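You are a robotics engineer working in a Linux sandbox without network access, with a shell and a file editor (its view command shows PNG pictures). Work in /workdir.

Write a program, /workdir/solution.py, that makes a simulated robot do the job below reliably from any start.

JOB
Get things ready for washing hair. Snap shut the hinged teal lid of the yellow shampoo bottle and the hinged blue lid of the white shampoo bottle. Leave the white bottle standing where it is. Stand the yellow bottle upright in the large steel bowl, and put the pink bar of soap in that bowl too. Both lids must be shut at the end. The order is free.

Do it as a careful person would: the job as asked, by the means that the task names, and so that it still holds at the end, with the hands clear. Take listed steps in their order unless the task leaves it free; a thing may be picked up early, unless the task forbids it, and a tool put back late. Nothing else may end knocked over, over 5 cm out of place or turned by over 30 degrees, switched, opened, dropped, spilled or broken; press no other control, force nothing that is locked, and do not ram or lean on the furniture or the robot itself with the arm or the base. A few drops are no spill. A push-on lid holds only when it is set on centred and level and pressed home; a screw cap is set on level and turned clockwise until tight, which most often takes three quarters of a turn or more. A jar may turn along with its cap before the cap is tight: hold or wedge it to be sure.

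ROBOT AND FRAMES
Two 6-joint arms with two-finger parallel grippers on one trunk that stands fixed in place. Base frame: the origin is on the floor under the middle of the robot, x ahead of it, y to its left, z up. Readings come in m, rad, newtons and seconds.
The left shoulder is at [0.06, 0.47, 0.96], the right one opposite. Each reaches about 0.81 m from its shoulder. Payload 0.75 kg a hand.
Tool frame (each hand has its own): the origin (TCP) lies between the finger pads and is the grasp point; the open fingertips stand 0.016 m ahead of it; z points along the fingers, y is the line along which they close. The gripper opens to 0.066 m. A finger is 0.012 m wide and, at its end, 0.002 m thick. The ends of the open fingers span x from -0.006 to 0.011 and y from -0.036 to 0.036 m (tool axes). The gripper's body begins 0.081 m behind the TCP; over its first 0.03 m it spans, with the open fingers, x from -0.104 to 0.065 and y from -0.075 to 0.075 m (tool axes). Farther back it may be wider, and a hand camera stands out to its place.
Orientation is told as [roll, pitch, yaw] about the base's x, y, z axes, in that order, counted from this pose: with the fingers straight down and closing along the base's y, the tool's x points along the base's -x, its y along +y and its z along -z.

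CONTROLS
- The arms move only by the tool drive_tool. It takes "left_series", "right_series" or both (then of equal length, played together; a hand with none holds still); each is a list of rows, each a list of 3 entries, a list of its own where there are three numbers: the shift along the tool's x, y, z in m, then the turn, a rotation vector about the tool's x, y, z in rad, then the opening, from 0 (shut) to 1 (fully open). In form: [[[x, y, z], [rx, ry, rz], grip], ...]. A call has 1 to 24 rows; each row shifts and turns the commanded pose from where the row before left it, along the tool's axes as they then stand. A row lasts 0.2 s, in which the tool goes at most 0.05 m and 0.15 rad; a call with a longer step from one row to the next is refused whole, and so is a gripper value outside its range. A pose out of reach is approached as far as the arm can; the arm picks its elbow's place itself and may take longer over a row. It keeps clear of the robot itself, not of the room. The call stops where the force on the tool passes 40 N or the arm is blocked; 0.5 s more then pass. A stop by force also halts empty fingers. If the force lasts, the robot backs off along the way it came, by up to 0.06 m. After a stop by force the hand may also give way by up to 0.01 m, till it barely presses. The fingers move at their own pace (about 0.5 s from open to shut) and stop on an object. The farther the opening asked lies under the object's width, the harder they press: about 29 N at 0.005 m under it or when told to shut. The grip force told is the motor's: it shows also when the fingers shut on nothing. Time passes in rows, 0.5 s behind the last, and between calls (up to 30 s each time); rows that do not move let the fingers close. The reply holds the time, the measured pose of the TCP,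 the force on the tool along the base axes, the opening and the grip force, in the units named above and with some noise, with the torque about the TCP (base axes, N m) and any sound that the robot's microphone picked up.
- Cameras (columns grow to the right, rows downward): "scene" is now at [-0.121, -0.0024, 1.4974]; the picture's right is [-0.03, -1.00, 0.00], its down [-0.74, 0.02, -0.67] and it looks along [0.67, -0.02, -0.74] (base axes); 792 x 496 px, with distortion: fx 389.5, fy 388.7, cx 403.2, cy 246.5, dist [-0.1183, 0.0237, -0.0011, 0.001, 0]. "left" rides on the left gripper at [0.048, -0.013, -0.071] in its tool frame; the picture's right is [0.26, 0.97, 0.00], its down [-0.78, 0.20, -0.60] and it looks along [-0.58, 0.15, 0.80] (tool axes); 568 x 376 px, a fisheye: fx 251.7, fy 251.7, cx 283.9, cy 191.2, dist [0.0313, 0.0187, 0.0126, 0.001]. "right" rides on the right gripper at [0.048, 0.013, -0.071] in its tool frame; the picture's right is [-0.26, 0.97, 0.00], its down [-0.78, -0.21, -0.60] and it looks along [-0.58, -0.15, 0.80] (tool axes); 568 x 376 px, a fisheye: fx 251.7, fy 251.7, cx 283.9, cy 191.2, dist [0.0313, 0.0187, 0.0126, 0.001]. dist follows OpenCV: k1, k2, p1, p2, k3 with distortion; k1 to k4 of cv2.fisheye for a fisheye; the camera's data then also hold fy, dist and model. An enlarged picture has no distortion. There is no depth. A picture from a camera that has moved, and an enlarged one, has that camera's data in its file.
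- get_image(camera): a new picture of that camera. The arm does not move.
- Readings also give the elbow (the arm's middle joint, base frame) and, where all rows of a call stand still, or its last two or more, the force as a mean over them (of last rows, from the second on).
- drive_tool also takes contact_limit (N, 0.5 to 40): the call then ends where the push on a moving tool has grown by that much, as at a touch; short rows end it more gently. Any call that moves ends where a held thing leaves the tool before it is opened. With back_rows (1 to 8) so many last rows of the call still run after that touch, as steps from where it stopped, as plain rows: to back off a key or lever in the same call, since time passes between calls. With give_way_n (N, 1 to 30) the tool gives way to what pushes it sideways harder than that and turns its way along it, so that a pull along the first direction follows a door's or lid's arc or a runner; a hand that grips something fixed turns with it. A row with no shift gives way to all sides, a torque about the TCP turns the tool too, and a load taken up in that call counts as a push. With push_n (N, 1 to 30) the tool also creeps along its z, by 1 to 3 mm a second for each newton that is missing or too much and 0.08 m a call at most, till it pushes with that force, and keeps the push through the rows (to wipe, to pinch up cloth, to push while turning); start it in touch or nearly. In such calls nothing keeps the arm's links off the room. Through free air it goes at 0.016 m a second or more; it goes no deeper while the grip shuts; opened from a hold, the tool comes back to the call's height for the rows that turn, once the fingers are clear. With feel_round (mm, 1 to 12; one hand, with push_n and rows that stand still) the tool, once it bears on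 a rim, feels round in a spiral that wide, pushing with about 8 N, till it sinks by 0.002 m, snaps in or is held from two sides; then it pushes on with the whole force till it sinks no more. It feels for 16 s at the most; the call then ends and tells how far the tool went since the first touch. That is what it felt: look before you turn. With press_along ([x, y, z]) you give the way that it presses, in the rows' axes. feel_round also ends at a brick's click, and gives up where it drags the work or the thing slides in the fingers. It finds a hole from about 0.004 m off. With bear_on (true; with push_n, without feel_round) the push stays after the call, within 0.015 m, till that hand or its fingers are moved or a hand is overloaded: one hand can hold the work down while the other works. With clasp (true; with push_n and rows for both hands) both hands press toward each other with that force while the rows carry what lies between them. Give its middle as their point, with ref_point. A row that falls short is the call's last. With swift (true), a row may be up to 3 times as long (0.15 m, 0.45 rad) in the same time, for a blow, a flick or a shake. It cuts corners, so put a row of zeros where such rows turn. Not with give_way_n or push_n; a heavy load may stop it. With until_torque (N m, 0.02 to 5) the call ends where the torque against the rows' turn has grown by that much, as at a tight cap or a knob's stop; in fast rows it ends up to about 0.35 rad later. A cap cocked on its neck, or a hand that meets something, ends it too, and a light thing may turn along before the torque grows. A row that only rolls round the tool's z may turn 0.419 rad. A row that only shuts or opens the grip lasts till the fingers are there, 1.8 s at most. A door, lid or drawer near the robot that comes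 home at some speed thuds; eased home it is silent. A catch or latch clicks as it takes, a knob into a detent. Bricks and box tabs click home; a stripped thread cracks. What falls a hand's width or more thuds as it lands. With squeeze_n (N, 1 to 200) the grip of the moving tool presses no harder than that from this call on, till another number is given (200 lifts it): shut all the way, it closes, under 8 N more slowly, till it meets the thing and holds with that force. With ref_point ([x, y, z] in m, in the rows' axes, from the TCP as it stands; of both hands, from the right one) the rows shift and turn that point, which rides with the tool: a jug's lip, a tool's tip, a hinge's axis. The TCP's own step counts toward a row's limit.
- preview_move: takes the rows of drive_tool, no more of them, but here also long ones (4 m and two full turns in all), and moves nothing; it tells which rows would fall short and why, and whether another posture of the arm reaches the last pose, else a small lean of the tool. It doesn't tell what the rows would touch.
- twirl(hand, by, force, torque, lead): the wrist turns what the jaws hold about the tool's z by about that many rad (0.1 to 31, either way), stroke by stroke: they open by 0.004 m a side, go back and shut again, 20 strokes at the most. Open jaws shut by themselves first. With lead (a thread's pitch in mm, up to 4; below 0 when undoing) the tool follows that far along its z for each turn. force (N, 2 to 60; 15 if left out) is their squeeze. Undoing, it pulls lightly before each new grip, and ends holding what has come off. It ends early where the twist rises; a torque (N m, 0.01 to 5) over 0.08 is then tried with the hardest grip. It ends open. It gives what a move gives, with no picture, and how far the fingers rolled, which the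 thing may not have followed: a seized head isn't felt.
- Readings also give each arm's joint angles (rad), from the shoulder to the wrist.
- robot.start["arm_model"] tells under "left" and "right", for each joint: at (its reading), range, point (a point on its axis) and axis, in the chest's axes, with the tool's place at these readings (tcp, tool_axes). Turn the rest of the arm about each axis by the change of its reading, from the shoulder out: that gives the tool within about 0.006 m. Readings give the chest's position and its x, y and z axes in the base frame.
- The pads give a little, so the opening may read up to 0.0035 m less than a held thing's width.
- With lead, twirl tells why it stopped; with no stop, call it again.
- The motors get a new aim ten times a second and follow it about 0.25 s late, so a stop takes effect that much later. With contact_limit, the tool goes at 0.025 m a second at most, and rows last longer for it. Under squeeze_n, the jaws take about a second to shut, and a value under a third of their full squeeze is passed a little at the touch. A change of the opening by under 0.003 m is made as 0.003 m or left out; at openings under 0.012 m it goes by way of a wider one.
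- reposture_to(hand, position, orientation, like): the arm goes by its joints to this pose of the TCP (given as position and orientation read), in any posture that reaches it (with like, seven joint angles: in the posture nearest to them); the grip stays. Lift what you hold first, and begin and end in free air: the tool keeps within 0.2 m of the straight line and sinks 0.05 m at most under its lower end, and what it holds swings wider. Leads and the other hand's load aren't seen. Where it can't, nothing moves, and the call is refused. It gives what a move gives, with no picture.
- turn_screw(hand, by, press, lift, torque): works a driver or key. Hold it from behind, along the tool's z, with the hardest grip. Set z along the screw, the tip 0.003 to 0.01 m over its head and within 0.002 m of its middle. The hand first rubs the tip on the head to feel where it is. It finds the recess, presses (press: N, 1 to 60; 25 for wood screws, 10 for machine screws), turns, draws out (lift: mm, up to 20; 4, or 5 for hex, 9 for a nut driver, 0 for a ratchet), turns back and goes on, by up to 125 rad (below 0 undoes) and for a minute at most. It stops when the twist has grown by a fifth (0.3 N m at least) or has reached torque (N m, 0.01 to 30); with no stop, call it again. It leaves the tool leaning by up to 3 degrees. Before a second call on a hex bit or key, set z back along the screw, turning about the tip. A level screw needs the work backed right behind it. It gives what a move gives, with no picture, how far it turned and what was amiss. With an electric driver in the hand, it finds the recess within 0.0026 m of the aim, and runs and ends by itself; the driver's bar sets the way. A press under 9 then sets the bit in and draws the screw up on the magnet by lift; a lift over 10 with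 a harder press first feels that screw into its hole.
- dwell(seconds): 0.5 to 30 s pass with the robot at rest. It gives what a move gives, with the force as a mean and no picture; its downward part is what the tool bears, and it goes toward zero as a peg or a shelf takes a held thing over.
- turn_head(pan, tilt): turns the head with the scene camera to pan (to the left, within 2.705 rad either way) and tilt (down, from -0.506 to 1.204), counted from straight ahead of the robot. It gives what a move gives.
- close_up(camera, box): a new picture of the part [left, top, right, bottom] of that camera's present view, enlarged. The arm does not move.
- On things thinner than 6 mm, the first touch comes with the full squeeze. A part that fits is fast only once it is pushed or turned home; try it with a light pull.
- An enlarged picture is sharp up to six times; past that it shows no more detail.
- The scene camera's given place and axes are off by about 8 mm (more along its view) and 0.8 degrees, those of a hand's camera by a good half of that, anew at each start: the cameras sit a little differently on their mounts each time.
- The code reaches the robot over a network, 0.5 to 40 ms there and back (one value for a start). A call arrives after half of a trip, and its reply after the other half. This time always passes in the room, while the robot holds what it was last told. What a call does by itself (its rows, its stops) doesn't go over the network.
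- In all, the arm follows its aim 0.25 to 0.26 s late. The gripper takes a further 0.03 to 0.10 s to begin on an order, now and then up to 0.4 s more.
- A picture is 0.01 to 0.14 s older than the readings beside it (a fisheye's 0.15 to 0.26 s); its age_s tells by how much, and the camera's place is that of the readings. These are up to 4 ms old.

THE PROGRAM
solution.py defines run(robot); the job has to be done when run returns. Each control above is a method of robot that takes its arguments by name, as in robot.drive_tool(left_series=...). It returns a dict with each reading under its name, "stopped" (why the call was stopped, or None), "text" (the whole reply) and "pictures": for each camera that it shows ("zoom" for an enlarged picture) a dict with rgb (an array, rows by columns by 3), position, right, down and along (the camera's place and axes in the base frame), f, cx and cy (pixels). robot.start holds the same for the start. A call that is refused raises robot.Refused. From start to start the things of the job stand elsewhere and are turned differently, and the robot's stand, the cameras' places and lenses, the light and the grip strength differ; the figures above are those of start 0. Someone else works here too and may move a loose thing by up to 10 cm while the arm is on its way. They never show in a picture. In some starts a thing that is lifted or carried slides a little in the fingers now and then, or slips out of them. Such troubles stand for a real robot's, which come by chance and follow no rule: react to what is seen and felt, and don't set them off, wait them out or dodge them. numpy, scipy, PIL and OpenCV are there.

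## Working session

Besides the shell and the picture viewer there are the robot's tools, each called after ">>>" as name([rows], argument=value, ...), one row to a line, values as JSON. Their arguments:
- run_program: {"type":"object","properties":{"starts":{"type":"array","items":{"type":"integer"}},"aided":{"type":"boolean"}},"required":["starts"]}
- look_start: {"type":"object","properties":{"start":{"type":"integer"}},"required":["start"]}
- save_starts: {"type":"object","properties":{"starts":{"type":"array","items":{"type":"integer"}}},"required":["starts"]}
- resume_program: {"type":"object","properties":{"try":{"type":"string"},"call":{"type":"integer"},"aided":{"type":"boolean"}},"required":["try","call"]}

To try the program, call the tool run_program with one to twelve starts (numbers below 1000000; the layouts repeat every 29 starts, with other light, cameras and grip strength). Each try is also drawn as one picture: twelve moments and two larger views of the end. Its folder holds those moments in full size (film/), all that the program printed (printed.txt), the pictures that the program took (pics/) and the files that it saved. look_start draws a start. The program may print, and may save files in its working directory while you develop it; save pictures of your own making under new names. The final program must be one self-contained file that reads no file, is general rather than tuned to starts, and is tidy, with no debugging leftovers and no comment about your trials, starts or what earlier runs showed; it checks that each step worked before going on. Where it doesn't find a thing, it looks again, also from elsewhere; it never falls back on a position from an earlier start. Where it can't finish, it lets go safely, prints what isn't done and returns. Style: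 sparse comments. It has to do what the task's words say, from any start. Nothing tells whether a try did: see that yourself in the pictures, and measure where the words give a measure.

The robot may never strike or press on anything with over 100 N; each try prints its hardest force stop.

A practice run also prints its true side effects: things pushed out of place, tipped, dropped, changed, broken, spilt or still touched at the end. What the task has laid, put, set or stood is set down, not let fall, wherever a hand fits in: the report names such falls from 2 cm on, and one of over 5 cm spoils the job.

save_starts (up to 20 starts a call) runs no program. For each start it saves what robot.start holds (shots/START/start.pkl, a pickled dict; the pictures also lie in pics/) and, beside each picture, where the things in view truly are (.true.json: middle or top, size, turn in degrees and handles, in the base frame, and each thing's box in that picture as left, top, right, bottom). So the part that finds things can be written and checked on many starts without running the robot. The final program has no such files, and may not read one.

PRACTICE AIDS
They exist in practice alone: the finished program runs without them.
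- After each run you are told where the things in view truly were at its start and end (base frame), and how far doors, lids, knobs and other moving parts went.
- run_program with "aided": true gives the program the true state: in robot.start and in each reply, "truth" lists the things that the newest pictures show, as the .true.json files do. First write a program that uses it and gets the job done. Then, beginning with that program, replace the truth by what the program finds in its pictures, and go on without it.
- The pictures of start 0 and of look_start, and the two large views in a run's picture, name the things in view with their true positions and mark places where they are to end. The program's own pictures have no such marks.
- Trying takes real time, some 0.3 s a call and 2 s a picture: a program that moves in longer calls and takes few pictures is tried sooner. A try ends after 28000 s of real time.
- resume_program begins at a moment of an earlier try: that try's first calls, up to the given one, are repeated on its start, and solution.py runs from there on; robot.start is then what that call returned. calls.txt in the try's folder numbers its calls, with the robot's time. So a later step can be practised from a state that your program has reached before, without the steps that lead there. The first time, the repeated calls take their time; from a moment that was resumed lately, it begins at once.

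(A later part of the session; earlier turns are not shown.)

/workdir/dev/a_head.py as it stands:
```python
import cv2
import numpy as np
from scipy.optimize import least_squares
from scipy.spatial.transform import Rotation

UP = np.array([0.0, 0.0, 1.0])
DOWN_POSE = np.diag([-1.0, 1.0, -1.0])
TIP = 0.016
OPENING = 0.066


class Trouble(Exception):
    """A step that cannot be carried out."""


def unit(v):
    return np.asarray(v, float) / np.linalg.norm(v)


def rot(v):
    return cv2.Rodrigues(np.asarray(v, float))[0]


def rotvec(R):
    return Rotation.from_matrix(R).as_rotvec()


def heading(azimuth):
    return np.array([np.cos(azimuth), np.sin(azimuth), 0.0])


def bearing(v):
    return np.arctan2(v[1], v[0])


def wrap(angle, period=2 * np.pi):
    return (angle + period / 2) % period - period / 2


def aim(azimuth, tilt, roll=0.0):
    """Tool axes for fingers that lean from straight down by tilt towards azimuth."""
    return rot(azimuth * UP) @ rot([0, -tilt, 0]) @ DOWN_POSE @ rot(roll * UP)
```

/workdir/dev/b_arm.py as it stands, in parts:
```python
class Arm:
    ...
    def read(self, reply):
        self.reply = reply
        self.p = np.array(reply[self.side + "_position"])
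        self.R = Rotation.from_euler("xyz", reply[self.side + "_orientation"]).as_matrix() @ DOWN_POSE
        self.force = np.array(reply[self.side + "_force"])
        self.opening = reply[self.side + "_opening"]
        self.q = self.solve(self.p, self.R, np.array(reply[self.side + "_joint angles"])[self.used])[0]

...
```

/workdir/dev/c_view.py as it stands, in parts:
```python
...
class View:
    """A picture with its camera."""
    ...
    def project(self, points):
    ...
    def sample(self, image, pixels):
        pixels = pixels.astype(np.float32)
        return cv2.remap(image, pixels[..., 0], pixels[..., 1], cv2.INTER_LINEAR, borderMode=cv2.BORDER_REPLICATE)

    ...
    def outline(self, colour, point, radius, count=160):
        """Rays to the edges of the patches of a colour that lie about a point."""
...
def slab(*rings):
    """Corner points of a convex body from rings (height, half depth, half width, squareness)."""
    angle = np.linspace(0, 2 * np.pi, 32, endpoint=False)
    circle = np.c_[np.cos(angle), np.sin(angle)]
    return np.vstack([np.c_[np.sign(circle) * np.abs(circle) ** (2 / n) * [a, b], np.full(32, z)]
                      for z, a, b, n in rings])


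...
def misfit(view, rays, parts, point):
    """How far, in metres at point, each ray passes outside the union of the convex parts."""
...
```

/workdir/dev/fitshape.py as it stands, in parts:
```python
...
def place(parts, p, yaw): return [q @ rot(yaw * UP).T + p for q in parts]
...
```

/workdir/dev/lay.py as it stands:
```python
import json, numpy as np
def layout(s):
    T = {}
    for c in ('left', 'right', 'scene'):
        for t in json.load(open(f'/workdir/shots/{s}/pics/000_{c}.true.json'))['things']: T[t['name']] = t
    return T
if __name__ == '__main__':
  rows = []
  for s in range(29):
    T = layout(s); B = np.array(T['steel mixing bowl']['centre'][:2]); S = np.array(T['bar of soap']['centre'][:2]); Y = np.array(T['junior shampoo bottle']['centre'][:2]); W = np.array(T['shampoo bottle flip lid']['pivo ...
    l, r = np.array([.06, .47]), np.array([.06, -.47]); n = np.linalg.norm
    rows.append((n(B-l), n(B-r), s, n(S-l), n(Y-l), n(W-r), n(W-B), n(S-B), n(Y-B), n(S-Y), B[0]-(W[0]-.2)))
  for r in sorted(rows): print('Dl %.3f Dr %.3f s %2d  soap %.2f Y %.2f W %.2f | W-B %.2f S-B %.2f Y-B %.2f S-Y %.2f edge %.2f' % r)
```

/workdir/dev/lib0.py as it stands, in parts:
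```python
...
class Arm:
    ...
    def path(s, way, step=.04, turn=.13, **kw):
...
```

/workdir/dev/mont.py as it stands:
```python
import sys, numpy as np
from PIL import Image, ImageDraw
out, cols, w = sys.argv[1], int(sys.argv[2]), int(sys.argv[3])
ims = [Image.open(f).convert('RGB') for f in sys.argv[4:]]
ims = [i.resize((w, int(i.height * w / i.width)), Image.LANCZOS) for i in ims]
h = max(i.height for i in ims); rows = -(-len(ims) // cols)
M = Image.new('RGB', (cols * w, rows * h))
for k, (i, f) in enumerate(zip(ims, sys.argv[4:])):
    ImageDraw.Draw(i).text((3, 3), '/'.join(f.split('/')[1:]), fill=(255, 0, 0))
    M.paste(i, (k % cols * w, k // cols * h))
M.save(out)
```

View /workdir/pics/a.png

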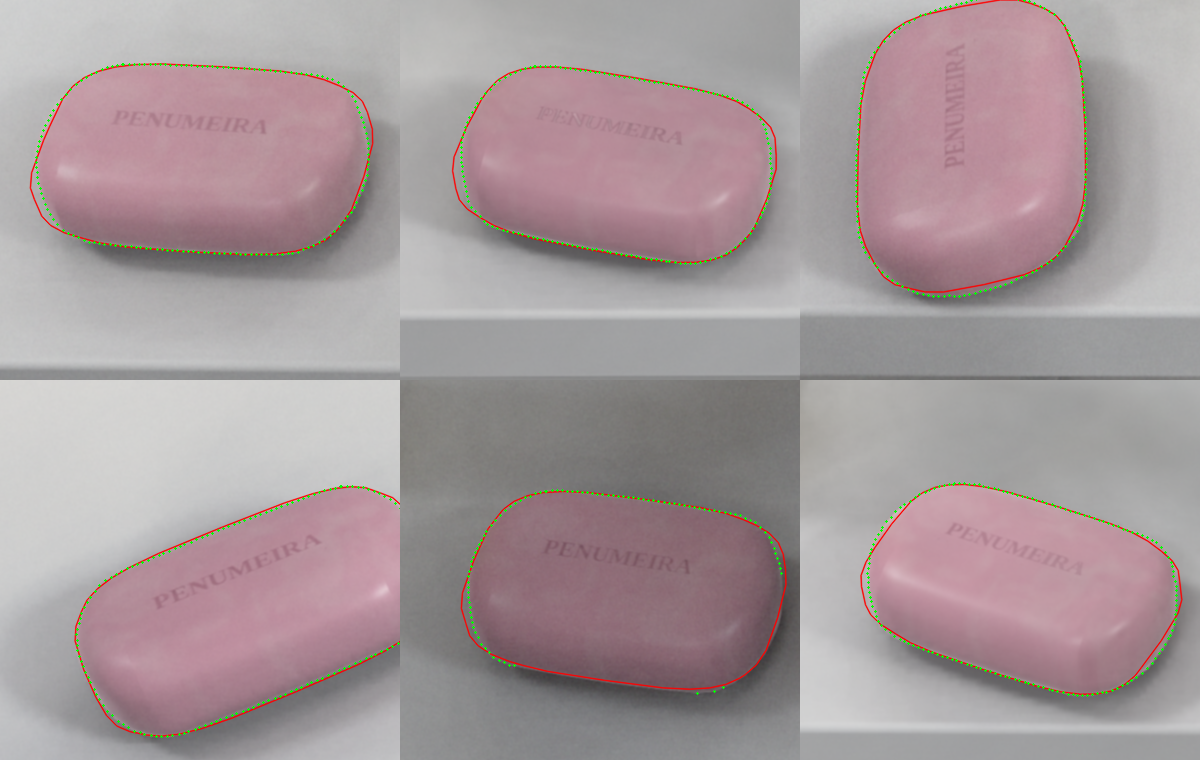

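```bash
cd /workdir; cat > dev/fitshape3.py <<'EOF'
exec(open('dev/fitshape.py').read().split("if __name__")[0])
OFF = np.array([[0.0051, 0.0015, 0.0022], [-0.002, -0.0022, 0.0131], [0.0003, 0.003, 0.016], [-0.002, -0.0082, -0.0104], [0.003, -0.0021, -0.0129], [0.005, -0.0038, -0.0125]])
def soap_parts(s):
    n, a, b, c, e, ez = s
    return [slab(*[(sg * (c - ez * (1 - np.sin(f))), a - e * (1 - np.cos(f)), b - e * (1 - np.cos(f)), n) for sg in (-1, 1) for f in np.radians([0, 35, 65, 90])])]
obs = []
for d, off in zip(D, OFF):
    S = d['T']['bar of soap']; v = View(d['S'], -off); p = np.array(S['centre']); obs.append(dict(v=v, p=p, yaw=np.radians(S['yaw']), rays=v.outline('pink', p, .03)))
ss = np.array([4, .0435, .0285, .015, .008, .008])
def res(x, ss, o): return np.r_[misfit(o['v'], o['rays'], place(soap_parts(ss), o['p'] + x[:3], o['yaw'] + x[3]), o['p']), [x[:3] @ unit(o['p'] - o['v'].position) * .06] * 60, x[3] * .03]
def allres(z): return np.concatenate([res(z[6 + 4 * i:10 + 4 * i], z[:6], o) for i, o in enumerate(obs)])
z = np.r_[ss, np.zeros(24)]
for f in (.003, .0007): z = least_squares(allres, z, loss='cauchy', f_scale=f, x_scale='jac', max_nfev=40).x
print('soap', z[:6]); print(z[6:].reshape(-1, 4)); print(np.median(np.abs(allres(z))), np.percentile(np.abs(allres(z)), 95))
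EOF
time python dev/fitshape3.py; ls runs/004_start0/pics runs/008_start7/pics | grep png | tr '\n' ' '; python dev/mont.py pics/a.png 3 568 shots/0/pics/000_left.png shots/0/pics/000_right.png shots/4/pics/000_left.png shots/4/pics/000_right.png shots/20/pics/000_left.png shots/20/pics/000_right.png
```

```text
soap [ 3.4007  0.043   0.0264  0.0073  0.0001 -0.    ]
[[ 0.0036  0.0006  0.0003 -0.0141]
 [ 0.0032 -0.0017 -0.0024  0.0038]
 [-0.0036 -0.0021  0.0085 -0.0192]
 [ 0.0002 -0.001  -0.0029  0.0084]
 [-0.0006 -0.0007 -0.0008  0.0057]
 [-0.001   0.0015  0.0014 -0.0144]]
0.00022180684948214653 0.0008555317102137213
000_left.png 000_right.png 000_scene.png 004_scene.png 005_zoom.png 006_zoom.png 007_zoom.png 008_zoom.png 009_zoom.png 010_zoom.png 012_left.png 014_left.png 017_left.png 019_right.png 021_right.png 024_right.png 025_scene.png 026_zoom.png 027_zoom.png 000_left.png 000_right.png 000_scene.png 003_scene.png 006_left.png 009_left.png 012_scene.png 013_left.png 014_zoom.png 021_scene.png 022_left.png 023_zoom.png 025_scene.png 026_left.png 027_zoom.png 029_scene.png 030_left.png 031_zoom.png 035_scene.png 036_left.png 037_zoom.png 040_scene.png 041_left.png 042_zoom.png <string>:100: RuntimeWarning: divide by zero encountered in power
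<string>:100: RuntimeWarning: invalid value encountered in multiply

real	0m2.823s
user	0m4.831s
sys	0m0.103s
```

View /workdir/pics/a.png

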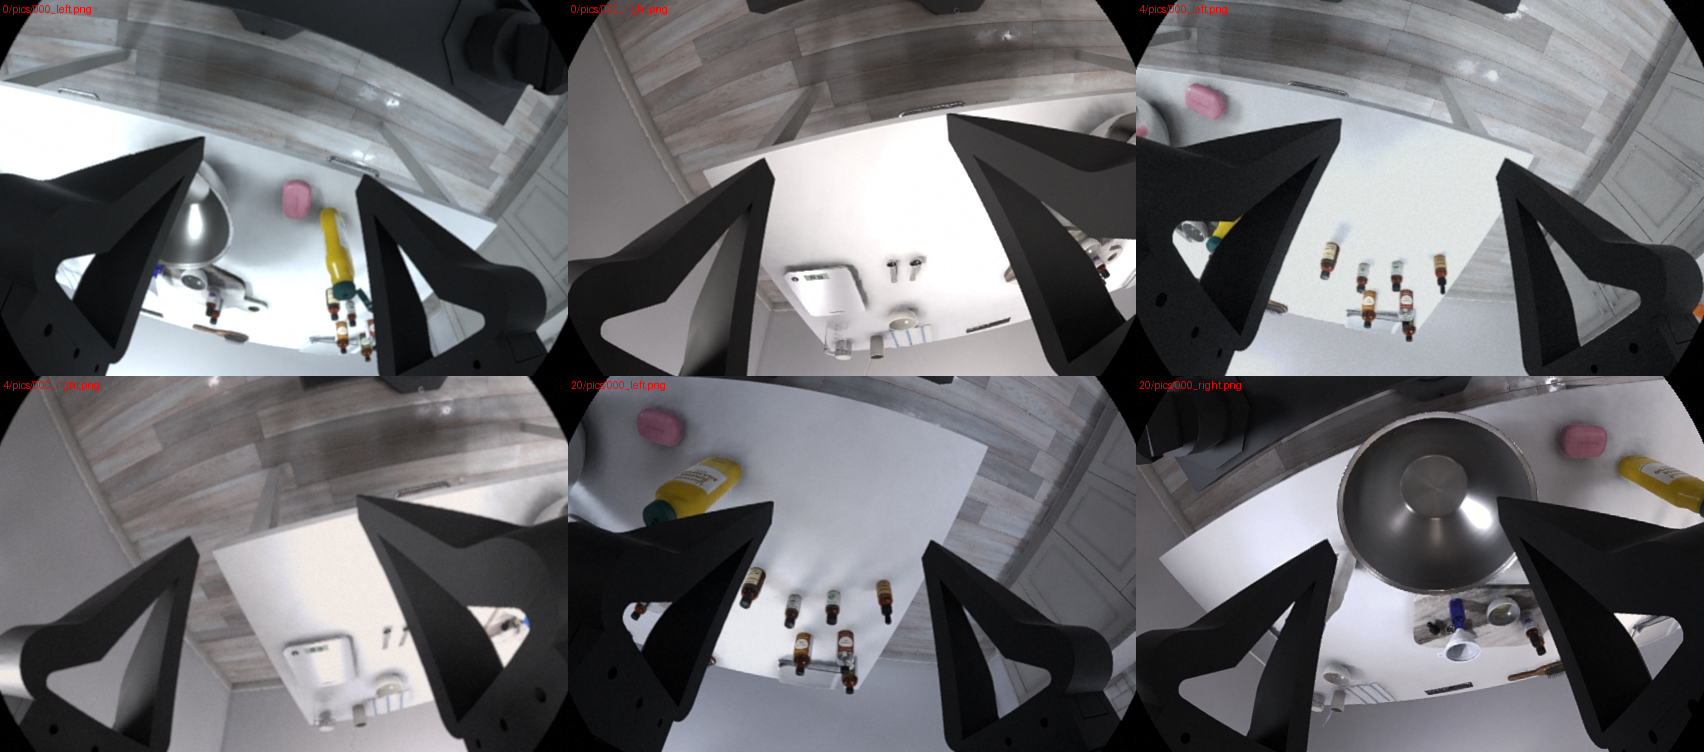

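```bash
cd /workdir; python - <<'EOF'
import pickle, cv2, numpy as np
exec(open('dev/a_head.py').read()); exec(open('dev/c_view.py').read())
out=pickle.load(open('runs/010_start2/hand.pkl','rb'))
ims=[]
for p,R,o,pic in out:
    v=View(pic); im=(np.clip(pic['rgb']/255,0,1)**.55*255).astype(np.uint8)[:,:,::-1].copy()
    for z in (.016,0,-.055,-.081,-.2):
        a=v.project(np.array([p+R@[-.03,0,z],p+R@[.03,0,z]])); cv2.line(im,tuple(a[0].astype(int)),tuple(a[1].astype(int)),(0,0,255))
    a=v.project(np.array([p+R@[0,0,-.2],p+R@[0,0,.016]])); cv2.line(im,tuple(a[0].astype(int)),tuple(a[1].astype(int)),(0,255,0))
    ims.append(im)
cv2.imwrite('pics/a.png',np.hstack(ims))
EOF
```

```text
(no output)
```

View /workdir/pics/a.png

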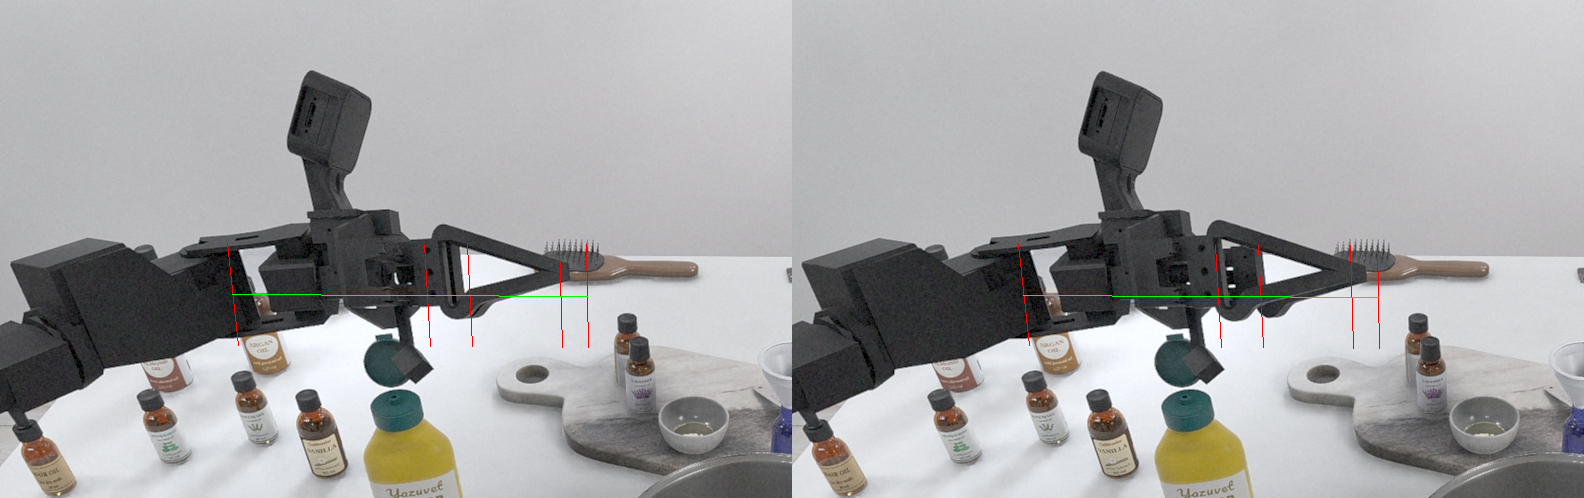

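```bash
cd /workdir; cat > dev/fitfinger.py <<'EOF'
import pickle, sys, time
exec(open('dev/a_head.py').read()); exec(open('dev/c_view.py').read())
np.set_printoptions(precision=4, suppress=True, linewidth=200)
def slopes(view, blur):
    light = cv2.GaussianBlur(np.log(view.rgb.mean(2) + .05), (0, 0), blur)
    return np.dstack(np.gradient(light)[::-1]) * blur
def wire(s, op):
    x1, x2, xa, ya, xb, yb = s; P, T = [], []
    for sg in (-1, 1):
        T1, T2 = np.array([x1, op / 2 + .001, .016]), np.array([x2, op / 2, .016])
        A, B = np.array([xa, op / 2 + ya, -.015]), np.array([xb, op / 2 + yb, -.03])
        for a, b, n in ((A, T1, 14), (T1, T2, 6), (T2, B, 14)):
            a, b = a * [1, sg, 1], b * [1, sg, 1]
            P.append(a + (b - a) * ((np.arange(n) + .5) / n)[:, None]); T.append(np.tile(unit(b - a) * sg, (n, 1)))
    return np.vstack(P), np.vstack(T)
def score(v, g, P, T):
    px = v.project(P); t = v.project(P + .001 * T) - px; t /= np.linalg.norm(t, axis=-1, keepdims=True)
    s = v.sample(g, px)
    return np.tanh((-(s[..., 0] * t[..., 1] - s[..., 1] * t[..., 0]) - .5 * np.abs(np.sum(s * t, -1))) / .4).mean(-1)
G = np.stack(np.meshgrid(*[np.arange(-3, 4)] * 3), -1).reshape(-1, 3)
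obs = []
for s in range(29):
    st = pickle.load(open(f'shots/{s}/start.pkl', 'rb'))
    for side in ('left', 'right'):
        v = View(st['pictures'][side]); R = Rotation.from_euler('xyz', st[side + '_orientation']).as_matrix() @ DOWN_POSE; p = np.array(st[side + '_position'])
        v.position = R.T @ (v.position - p); v.axes = v.axes @ R; v.hsv = None
        obs.append(dict(v=v, op=st[side + '_opening'], side=side, g=slopes(v, 1.)))
def search(o, s):
    P, T = wire(s, o['op']); c = np.zeros(3)
    for step in (.004, .0017, .0007, .0003):
        C = c + G * step; sc = score(o['v'], slopes(o['v'], max(1, step * 1400)), P + C[:, None], T); c = C[sc.argmax()]
    return c, sc.max()
s = np.array([.006, -.006, .015, .011, -.019, 0])
from scipy.optimize import minimize
for it in range(3):
    out = [search(o, s) for o in obs]; C = np.array([c for c, _ in out]); sc = np.array([x for _, x in out])
    print('mean', C[::2].mean(0), C[1::2].mean(0), 'sd', C.std(0), 'max', np.abs(C).max(0), 'score', sc.mean(), sc.min())
    if it == 2: break
    f = lambda z: -np.mean([score(o['v'], o['g'], (wire(z[:6], o['op'])[0] + c + z[6:] * [1, 1 - 2 * (o['side'] == 'right'), 1])[None], wire(z[:6], o['op'])[1])[0] for o, c in list(zip(obs, C))[::3]])
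    z0 = np.r_[s, 0, 0, 0]; z = minimize(f, z0, method='Nelder-Mead', options=dict(initial_simplex=np.vstack([z0, z0 + np.eye(9) * .0015]), maxfev=400)).x; s = z[:6]; print(z)
ims = []
for i in list(np.argsort(sc)[:3]) + [0, 1, 8]:
    o = obs[i]; im = (np.clip(o['v'].rgb, 0, 1) ** .6 * 255).astype(np.uint8)[:, :, ::-1].copy()
    for u in o['v'].project(wire(s, o['op'])[0] + C[i]): cv2.circle(im, tuple(np.round(u).astype(int)), 1, (0, 0, 255), -1)
    ims.append(im); print(i, C[i], sc[i])
cv2.imwrite('pics/a.png', np.vstack([np.hstack(ims[:3]), np.hstack(ims[3:])]))
EOF
time python dev/fitfinger.py
```

```text
mean [ 0.0052 -0.0012 -0.0122] [ 0.0064  0.0006 -0.0105] sd [0.0037 0.0032 0.0045] max [0.013  0.008  0.0201] score 0.3598502829136127 0.24403432858368396
[ 0.0071 -0.0072  0.014   0.0129 -0.0211  0.003  -0.0007  0.0002  0.0012]
mean [ 0.0044 -0.0009 -0.0109] [ 0.0054  0.0003 -0.0084] sd [0.0041 0.0033 0.0049] max [0.0127 0.007  0.0184] score 0.5059791768628044 0.39543188055018147
[ 0.0078 -0.0062  0.0139  0.0152 -0.0208  0.0036 -0.001   0.0002  0.0007]
mean [ 0.0034 -0.0008 -0.0102] [ 0.0045  0.0001 -0.0077] sd [0.0041 0.0033 0.0051] max [0.0117 0.0077 0.0201] score 0.5189507782330134 0.41520358591720957
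28 [ 0.0007 -0.0077  0.    ] 0.41520358591720957
47 [ 0.0067  0.004  -0.0158] 0.4201993899012001
3 [ 0.0107  0.     -0.0087] 0.42136727215094505
0 [-0.0016  0.0006 -0.0101] 0.5329338875248143
1 [ 0.01    0.0036 -0.0163] 0.563885236745894
8 [ 0.0057 -0.0007 -0.0098] 0.5860091247626317
real	0m11.872s
user	0m11.663s
sys	0m0.403s
```

View /workdir/pics/a.png

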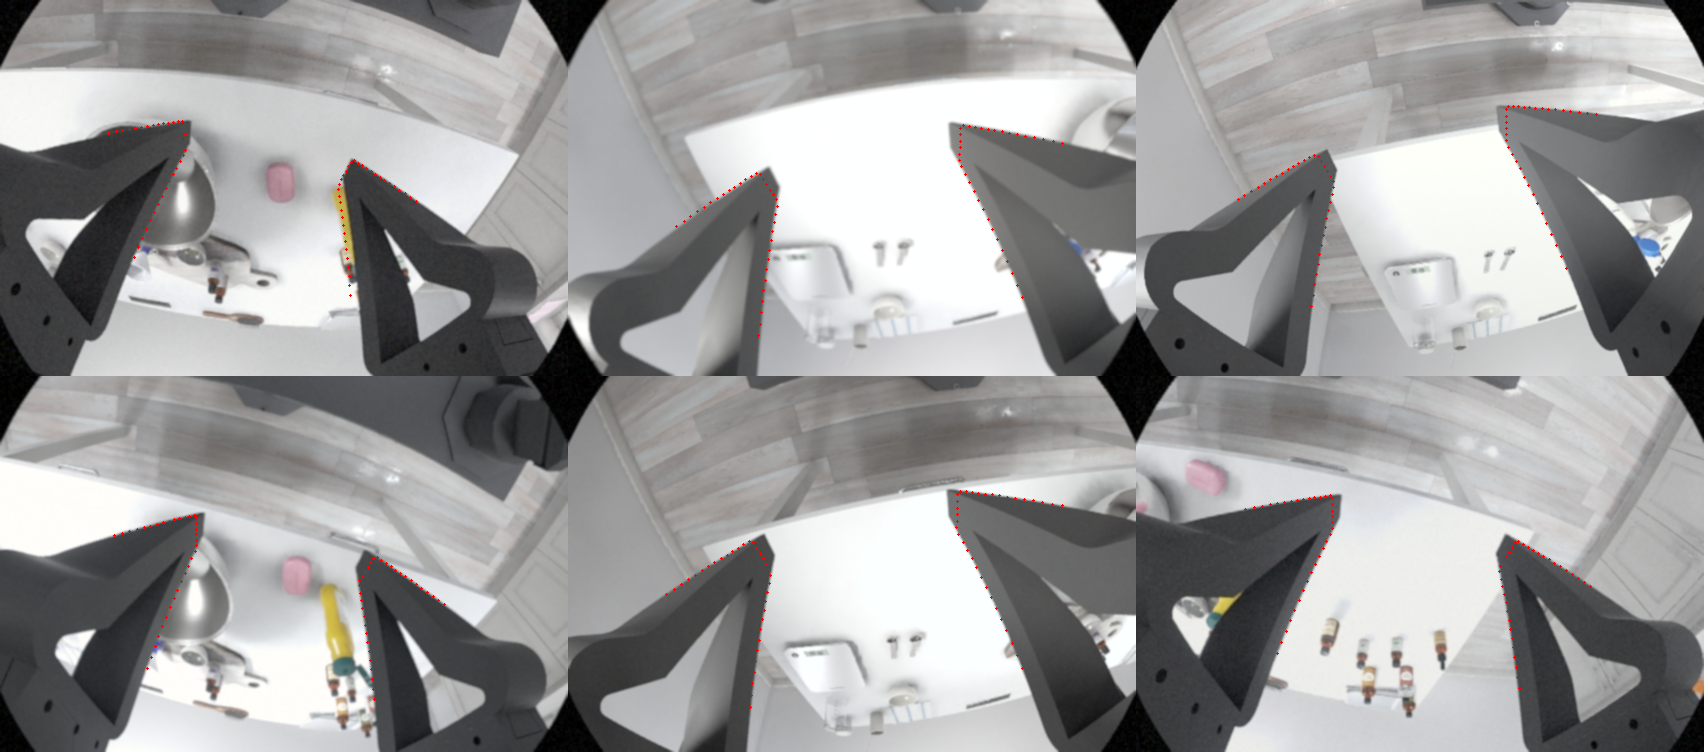

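```bash
cd /workdir; cat > dev/fitfinger2.py <<'EOF'
src = open('dev/fitfinger.py').read()
exec(src.split("s = np.array([.006")[0])
import scipy.sparse as sp
s0 = np.array([0.0078, -0.0062, 0.0139, 0.0152, -0.0208, 0.0036])
C = np.array([search(o, s0)[0] for o in obs])
def wire(s, op):
    A, T1, T2, B = np.reshape(s, (4, 3)) + [0, op / 2, 0]; P, T = [], []
    for sg in (-1, 1):
        for a, b, n in ((A, T1, 12), (T1, T2, 8), (T2, B, 12)):
            a, b = a * [1, sg, 1], b * [1, sg, 1]
            P.append(a + (b - a) * ((np.arange(n) + .7) / (n + .4))[:, None]); T.append(np.tile(unit(b - a) * sg, (n, 1)))
    return np.vstack(P), np.vstack(T)
s = np.array([[.0139, .0152, -.015], [.0078, .001, .016], [-.0062, 0, .016], [-.0208, .0036, -.03]]).ravel()
sinit = np.array([[.015, .011, -.012], [.006, .001, .016], [-.006, 0, .016], [-.019, 0, -.03]]).ravel()
for it, rng in enumerate((12, 12, 10, 8, 5, 3, 3)):
    E = []
    for o, c in zip(obs, C):
        P, T = wire(s, o['op']); v = o['v']; px = v.project(P + c); t = v.project(P + c + .001 * T) - px; t /= np.linalg.norm(t, axis=1, keepdims=True); n = np.c_[-t[:, 1], t[:, 0]]
        d = np.arange(-rng, rng + .1, .25); g = v.sample(o['g'], px[:, None] + d[:, None] * n[:, None]); e = np.sum(g * n[:, None], 2)
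        E.append((px + d[e.argmax(1)][:, None] * n, n, e.max(1) > .05))
    def res(z):
        out = []
        for i, (o, (q, n, ok)) in enumerate(zip(obs, E)):
            c = z[12 + 3 * i:15 + 3 * i]; out += [np.sum((o['v'].project(wire(z[:12], o['op'])[0] + c) - q) * n, 1) * ok, c / .02]
        return np.concatenate(out + [np.repeat(z[12:].reshape(-1, 3).mean(0) / .002, 30), (z[:12] - sinit) / .01, np.repeat((z[[2, 11]] - sinit[[2, 11]]) / .001, 10)])
    z = least_squares(res, np.r_[s, C.ravel()], loss='soft_l1', f_scale=.7, x_scale=.001, max_nfev=5).x
    s, C = z[:12], z[12:].reshape(-1, 3); print(s, C[::2].mean(0), C[1::2].mean(0), C.std(0), np.percentile(np.abs(res(z)), [50, 90]))
pickle.dump((s, C), open('dev/finger.pkl', 'wb'))
ims = []
for i in [28, 47, 3, 0, 1, 8]:
    o = obs[i]; im = (np.clip(o['v'].rgb, 0, 1) ** .6 * 255).astype(np.uint8)[:, :, ::-1].copy()
    for u in o['v'].project(wire(s, o['op'])[0] + C[i]): cv2.circle(im, tuple(np.round(u).astype(int)), 1, (0, 0, 255), -1)
    ims.append(im); print(i, C[i])
cv2.imwrite('pics/a.png', np.vstack([np.hstack(ims[:3]), np.hstack(ims[3:])]))
EOF
time python dev/fitfinger2.py
```

```text
[ 0.0137  0.0154 -0.0149  0.0084 -0.0042  0.0189 -0.0043 -0.0011  0.0176 -0.0209  0.0038 -0.03  ] [ 0.0035 -0.0008 -0.0101] [ 0.0046  0.0002 -0.0078] [0.0041 0.0033 0.0051] [0.6968 4.0012]
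[ 0.0136  0.0155 -0.0148  0.0081 -0.0027  0.0186 -0.0039 -0.0011  0.0179 -0.0209  0.0037 -0.03  ] [ 0.0035 -0.0009 -0.0101] [ 0.0046  0.0002 -0.0078] [0.004  0.0033 0.0051] [0.4861 1.8924]
[ 0.0126  0.0155 -0.0114  0.0073 -0.0018  0.0199 -0.0021 -0.0017  0.0186 -0.0204  0.0034 -0.03  ] [ 0.0034 -0.0009 -0.01  ] [ 0.0045  0.0003 -0.0076] [0.0041 0.0032 0.0049] [0.384  1.1767]
[ 0.0146  0.0166 -0.012   0.0097  0.0009  0.017  -0.      0.0004  0.0158 -0.0173  0.0054 -0.03  ] [-0.0019 -0.     -0.0009] [-0.0006 -0.0006  0.0014] [0.0044 0.0035 0.0054] [0.3273 0.9406]
[ 0.0142  0.0171 -0.012   0.0095  0.0008  0.0169 -0.0002  0.0004  0.0157 -0.0174  0.0052 -0.03  ] [-0.0016 -0.     -0.001 ] [-0.0004 -0.0005  0.0014] [0.0044 0.0034 0.0053] [0.314  0.8696]
[ 0.0134  0.0167 -0.012   0.0087  0.0006  0.0167 -0.0009  0.0002  0.0155 -0.0181  0.005  -0.03  ] [-0.0006 -0.0001 -0.0012] [ 0.0006 -0.0005  0.0012] [0.0044 0.0034 0.0053] [0.2762 0.8127]
[ 0.0134  0.0165 -0.012   0.0088  0.0006  0.0164 -0.0008  0.0001  0.0152 -0.0179  0.0049 -0.03  ] [-0.0006 -0.0001 -0.0012] [ 0.0006 -0.0004  0.0012] [0.0044 0.0034 0.0053] [0.2665 0.7942]
28 [-0.0011 -0.0065  0.0026]
47 [ 0.0028  0.0036 -0.0074]
3 [ 0.0072 -0.0006  0.0003]
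0 [-0.0059  0.0009 -0.0013]
1 [ 0.0062  0.0034 -0.0075]
8 [ 0.0017 -0.0003 -0.0004]
real	0m38.495s
user	0m43.045s
sys	0m0.319s
```

View /workdir/pics/a.png

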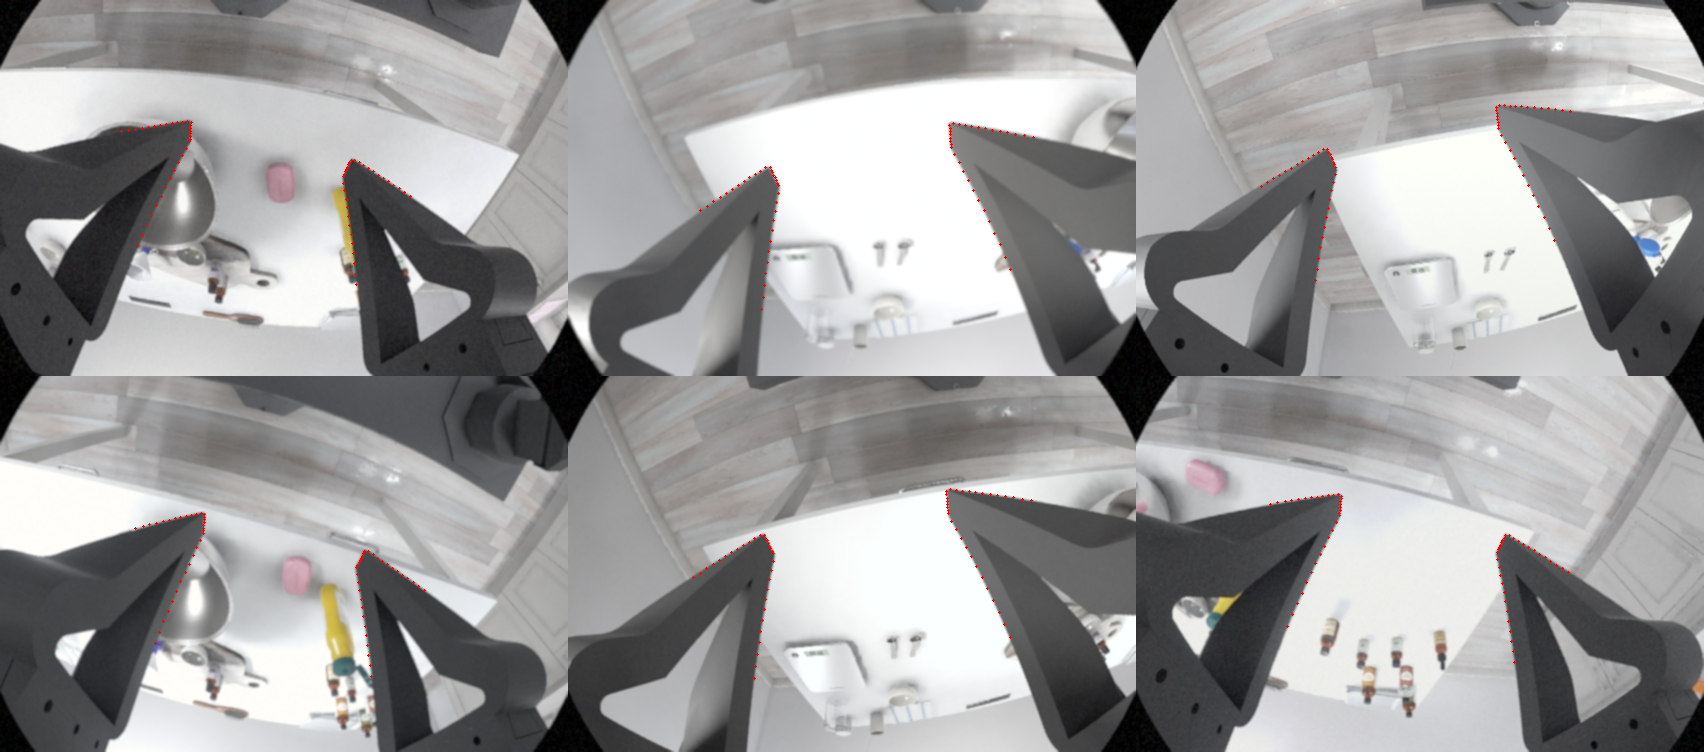

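```bash
cd /workdir
python - <<'EOF'
import sys; sys.path.insert(0,'dev')
from lay import *
import collections
rel=collections.defaultdict(list)
for s in range(29):
    T=layout(s); W=np.array(T['shampoo bottle flip lid']['pivot'][:2])+[.021,0]
    for n,t in T.items():
        if 'size' in t: rel[n].append(np.r_[np.array(t['centre'][:2])-W, t['foot_top_z'][1], t['size'][0]])
for n,v in rel.items():
    v=np.array(v); print(f'{n:28s}', len(v), v.mean(0).round(3), v[:,:2].min(0).round(3), v[:,:2].max(0).round(3))
EOF
python dev/mont.py pics/a.png 2 792 runs/011_start8/pics/*4_scene.png runs/011_start20/pics/*4_scene.png runs/011_start22/pics/*4_scene.png runs/011_start7/pics/*4_scene.png; ls runs/011_start8/pics
```

```text
junior shampoo bottle        29 [0.008 0.538 1.045 0.076] [-0.108  0.418] [0.078 0.615]
steel mixing bowl            29 [-0.046  0.225  0.975  0.26 ] [-0.076  0.184] [-0.01   0.249]
bar of soap                  29 [-0.104  0.486  0.88   0.087] [-0.147  0.391] [0.001 0.581]
shampoo bottle               24 [-0.     0.     1.045  0.076] [-0.  0.] [0. 0.]
bottle cap                   4 [0.205 0.768 0.94  0.023] [0.195 0.68 ] [0.215 0.855]
funnel                       2 [0.184 0.186 1.    0.082] [0.184 0.186] [0.184 0.186]
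dropper                      2 [0.16  0.955 0.936 0.023] [0.16  0.955] [0.16  0.955]
cobalt dropper bottle        1 [0.185 0.191 0.947 0.032] [0.185 0.191] [0.185 0.191]
hair oil bottle              2 [0.16  0.955 0.929 0.032] [0.16  0.955] [0.16  0.955]
000_left.json
000_left.png
000_right.json
000_right.png
000_scene.json
000_scene.png
005_scene.json
005_scene.png
006_zoom.json
006_zoom.png
007_zoom.json
007_zoom.png
008_zoom.json
008_zoom.png
009_zoom.json
009_zoom.png
010_zoom.json
010_zoom.pngTraceback (most recent call last):
  File "/workdir/dev/mont.py", line 4, in <module>
    ims = [Image.open(f).convert('RGB') for f in sys.argv[4:]]
           ~~~~~~~~~~^^^
    fp = builtins.open(filename, "rb")
FileNotFoundError: [Errno 2] No such file or directory: 'runs/011_start8/pics/*4_scene.png'
```

```bash
cd /workdir; python dev/mont.py pics/a.png 2 792 runs/011_start{8,20,22,7}/pics/00[3-6]_scene.png
```

```text
(no output)
```

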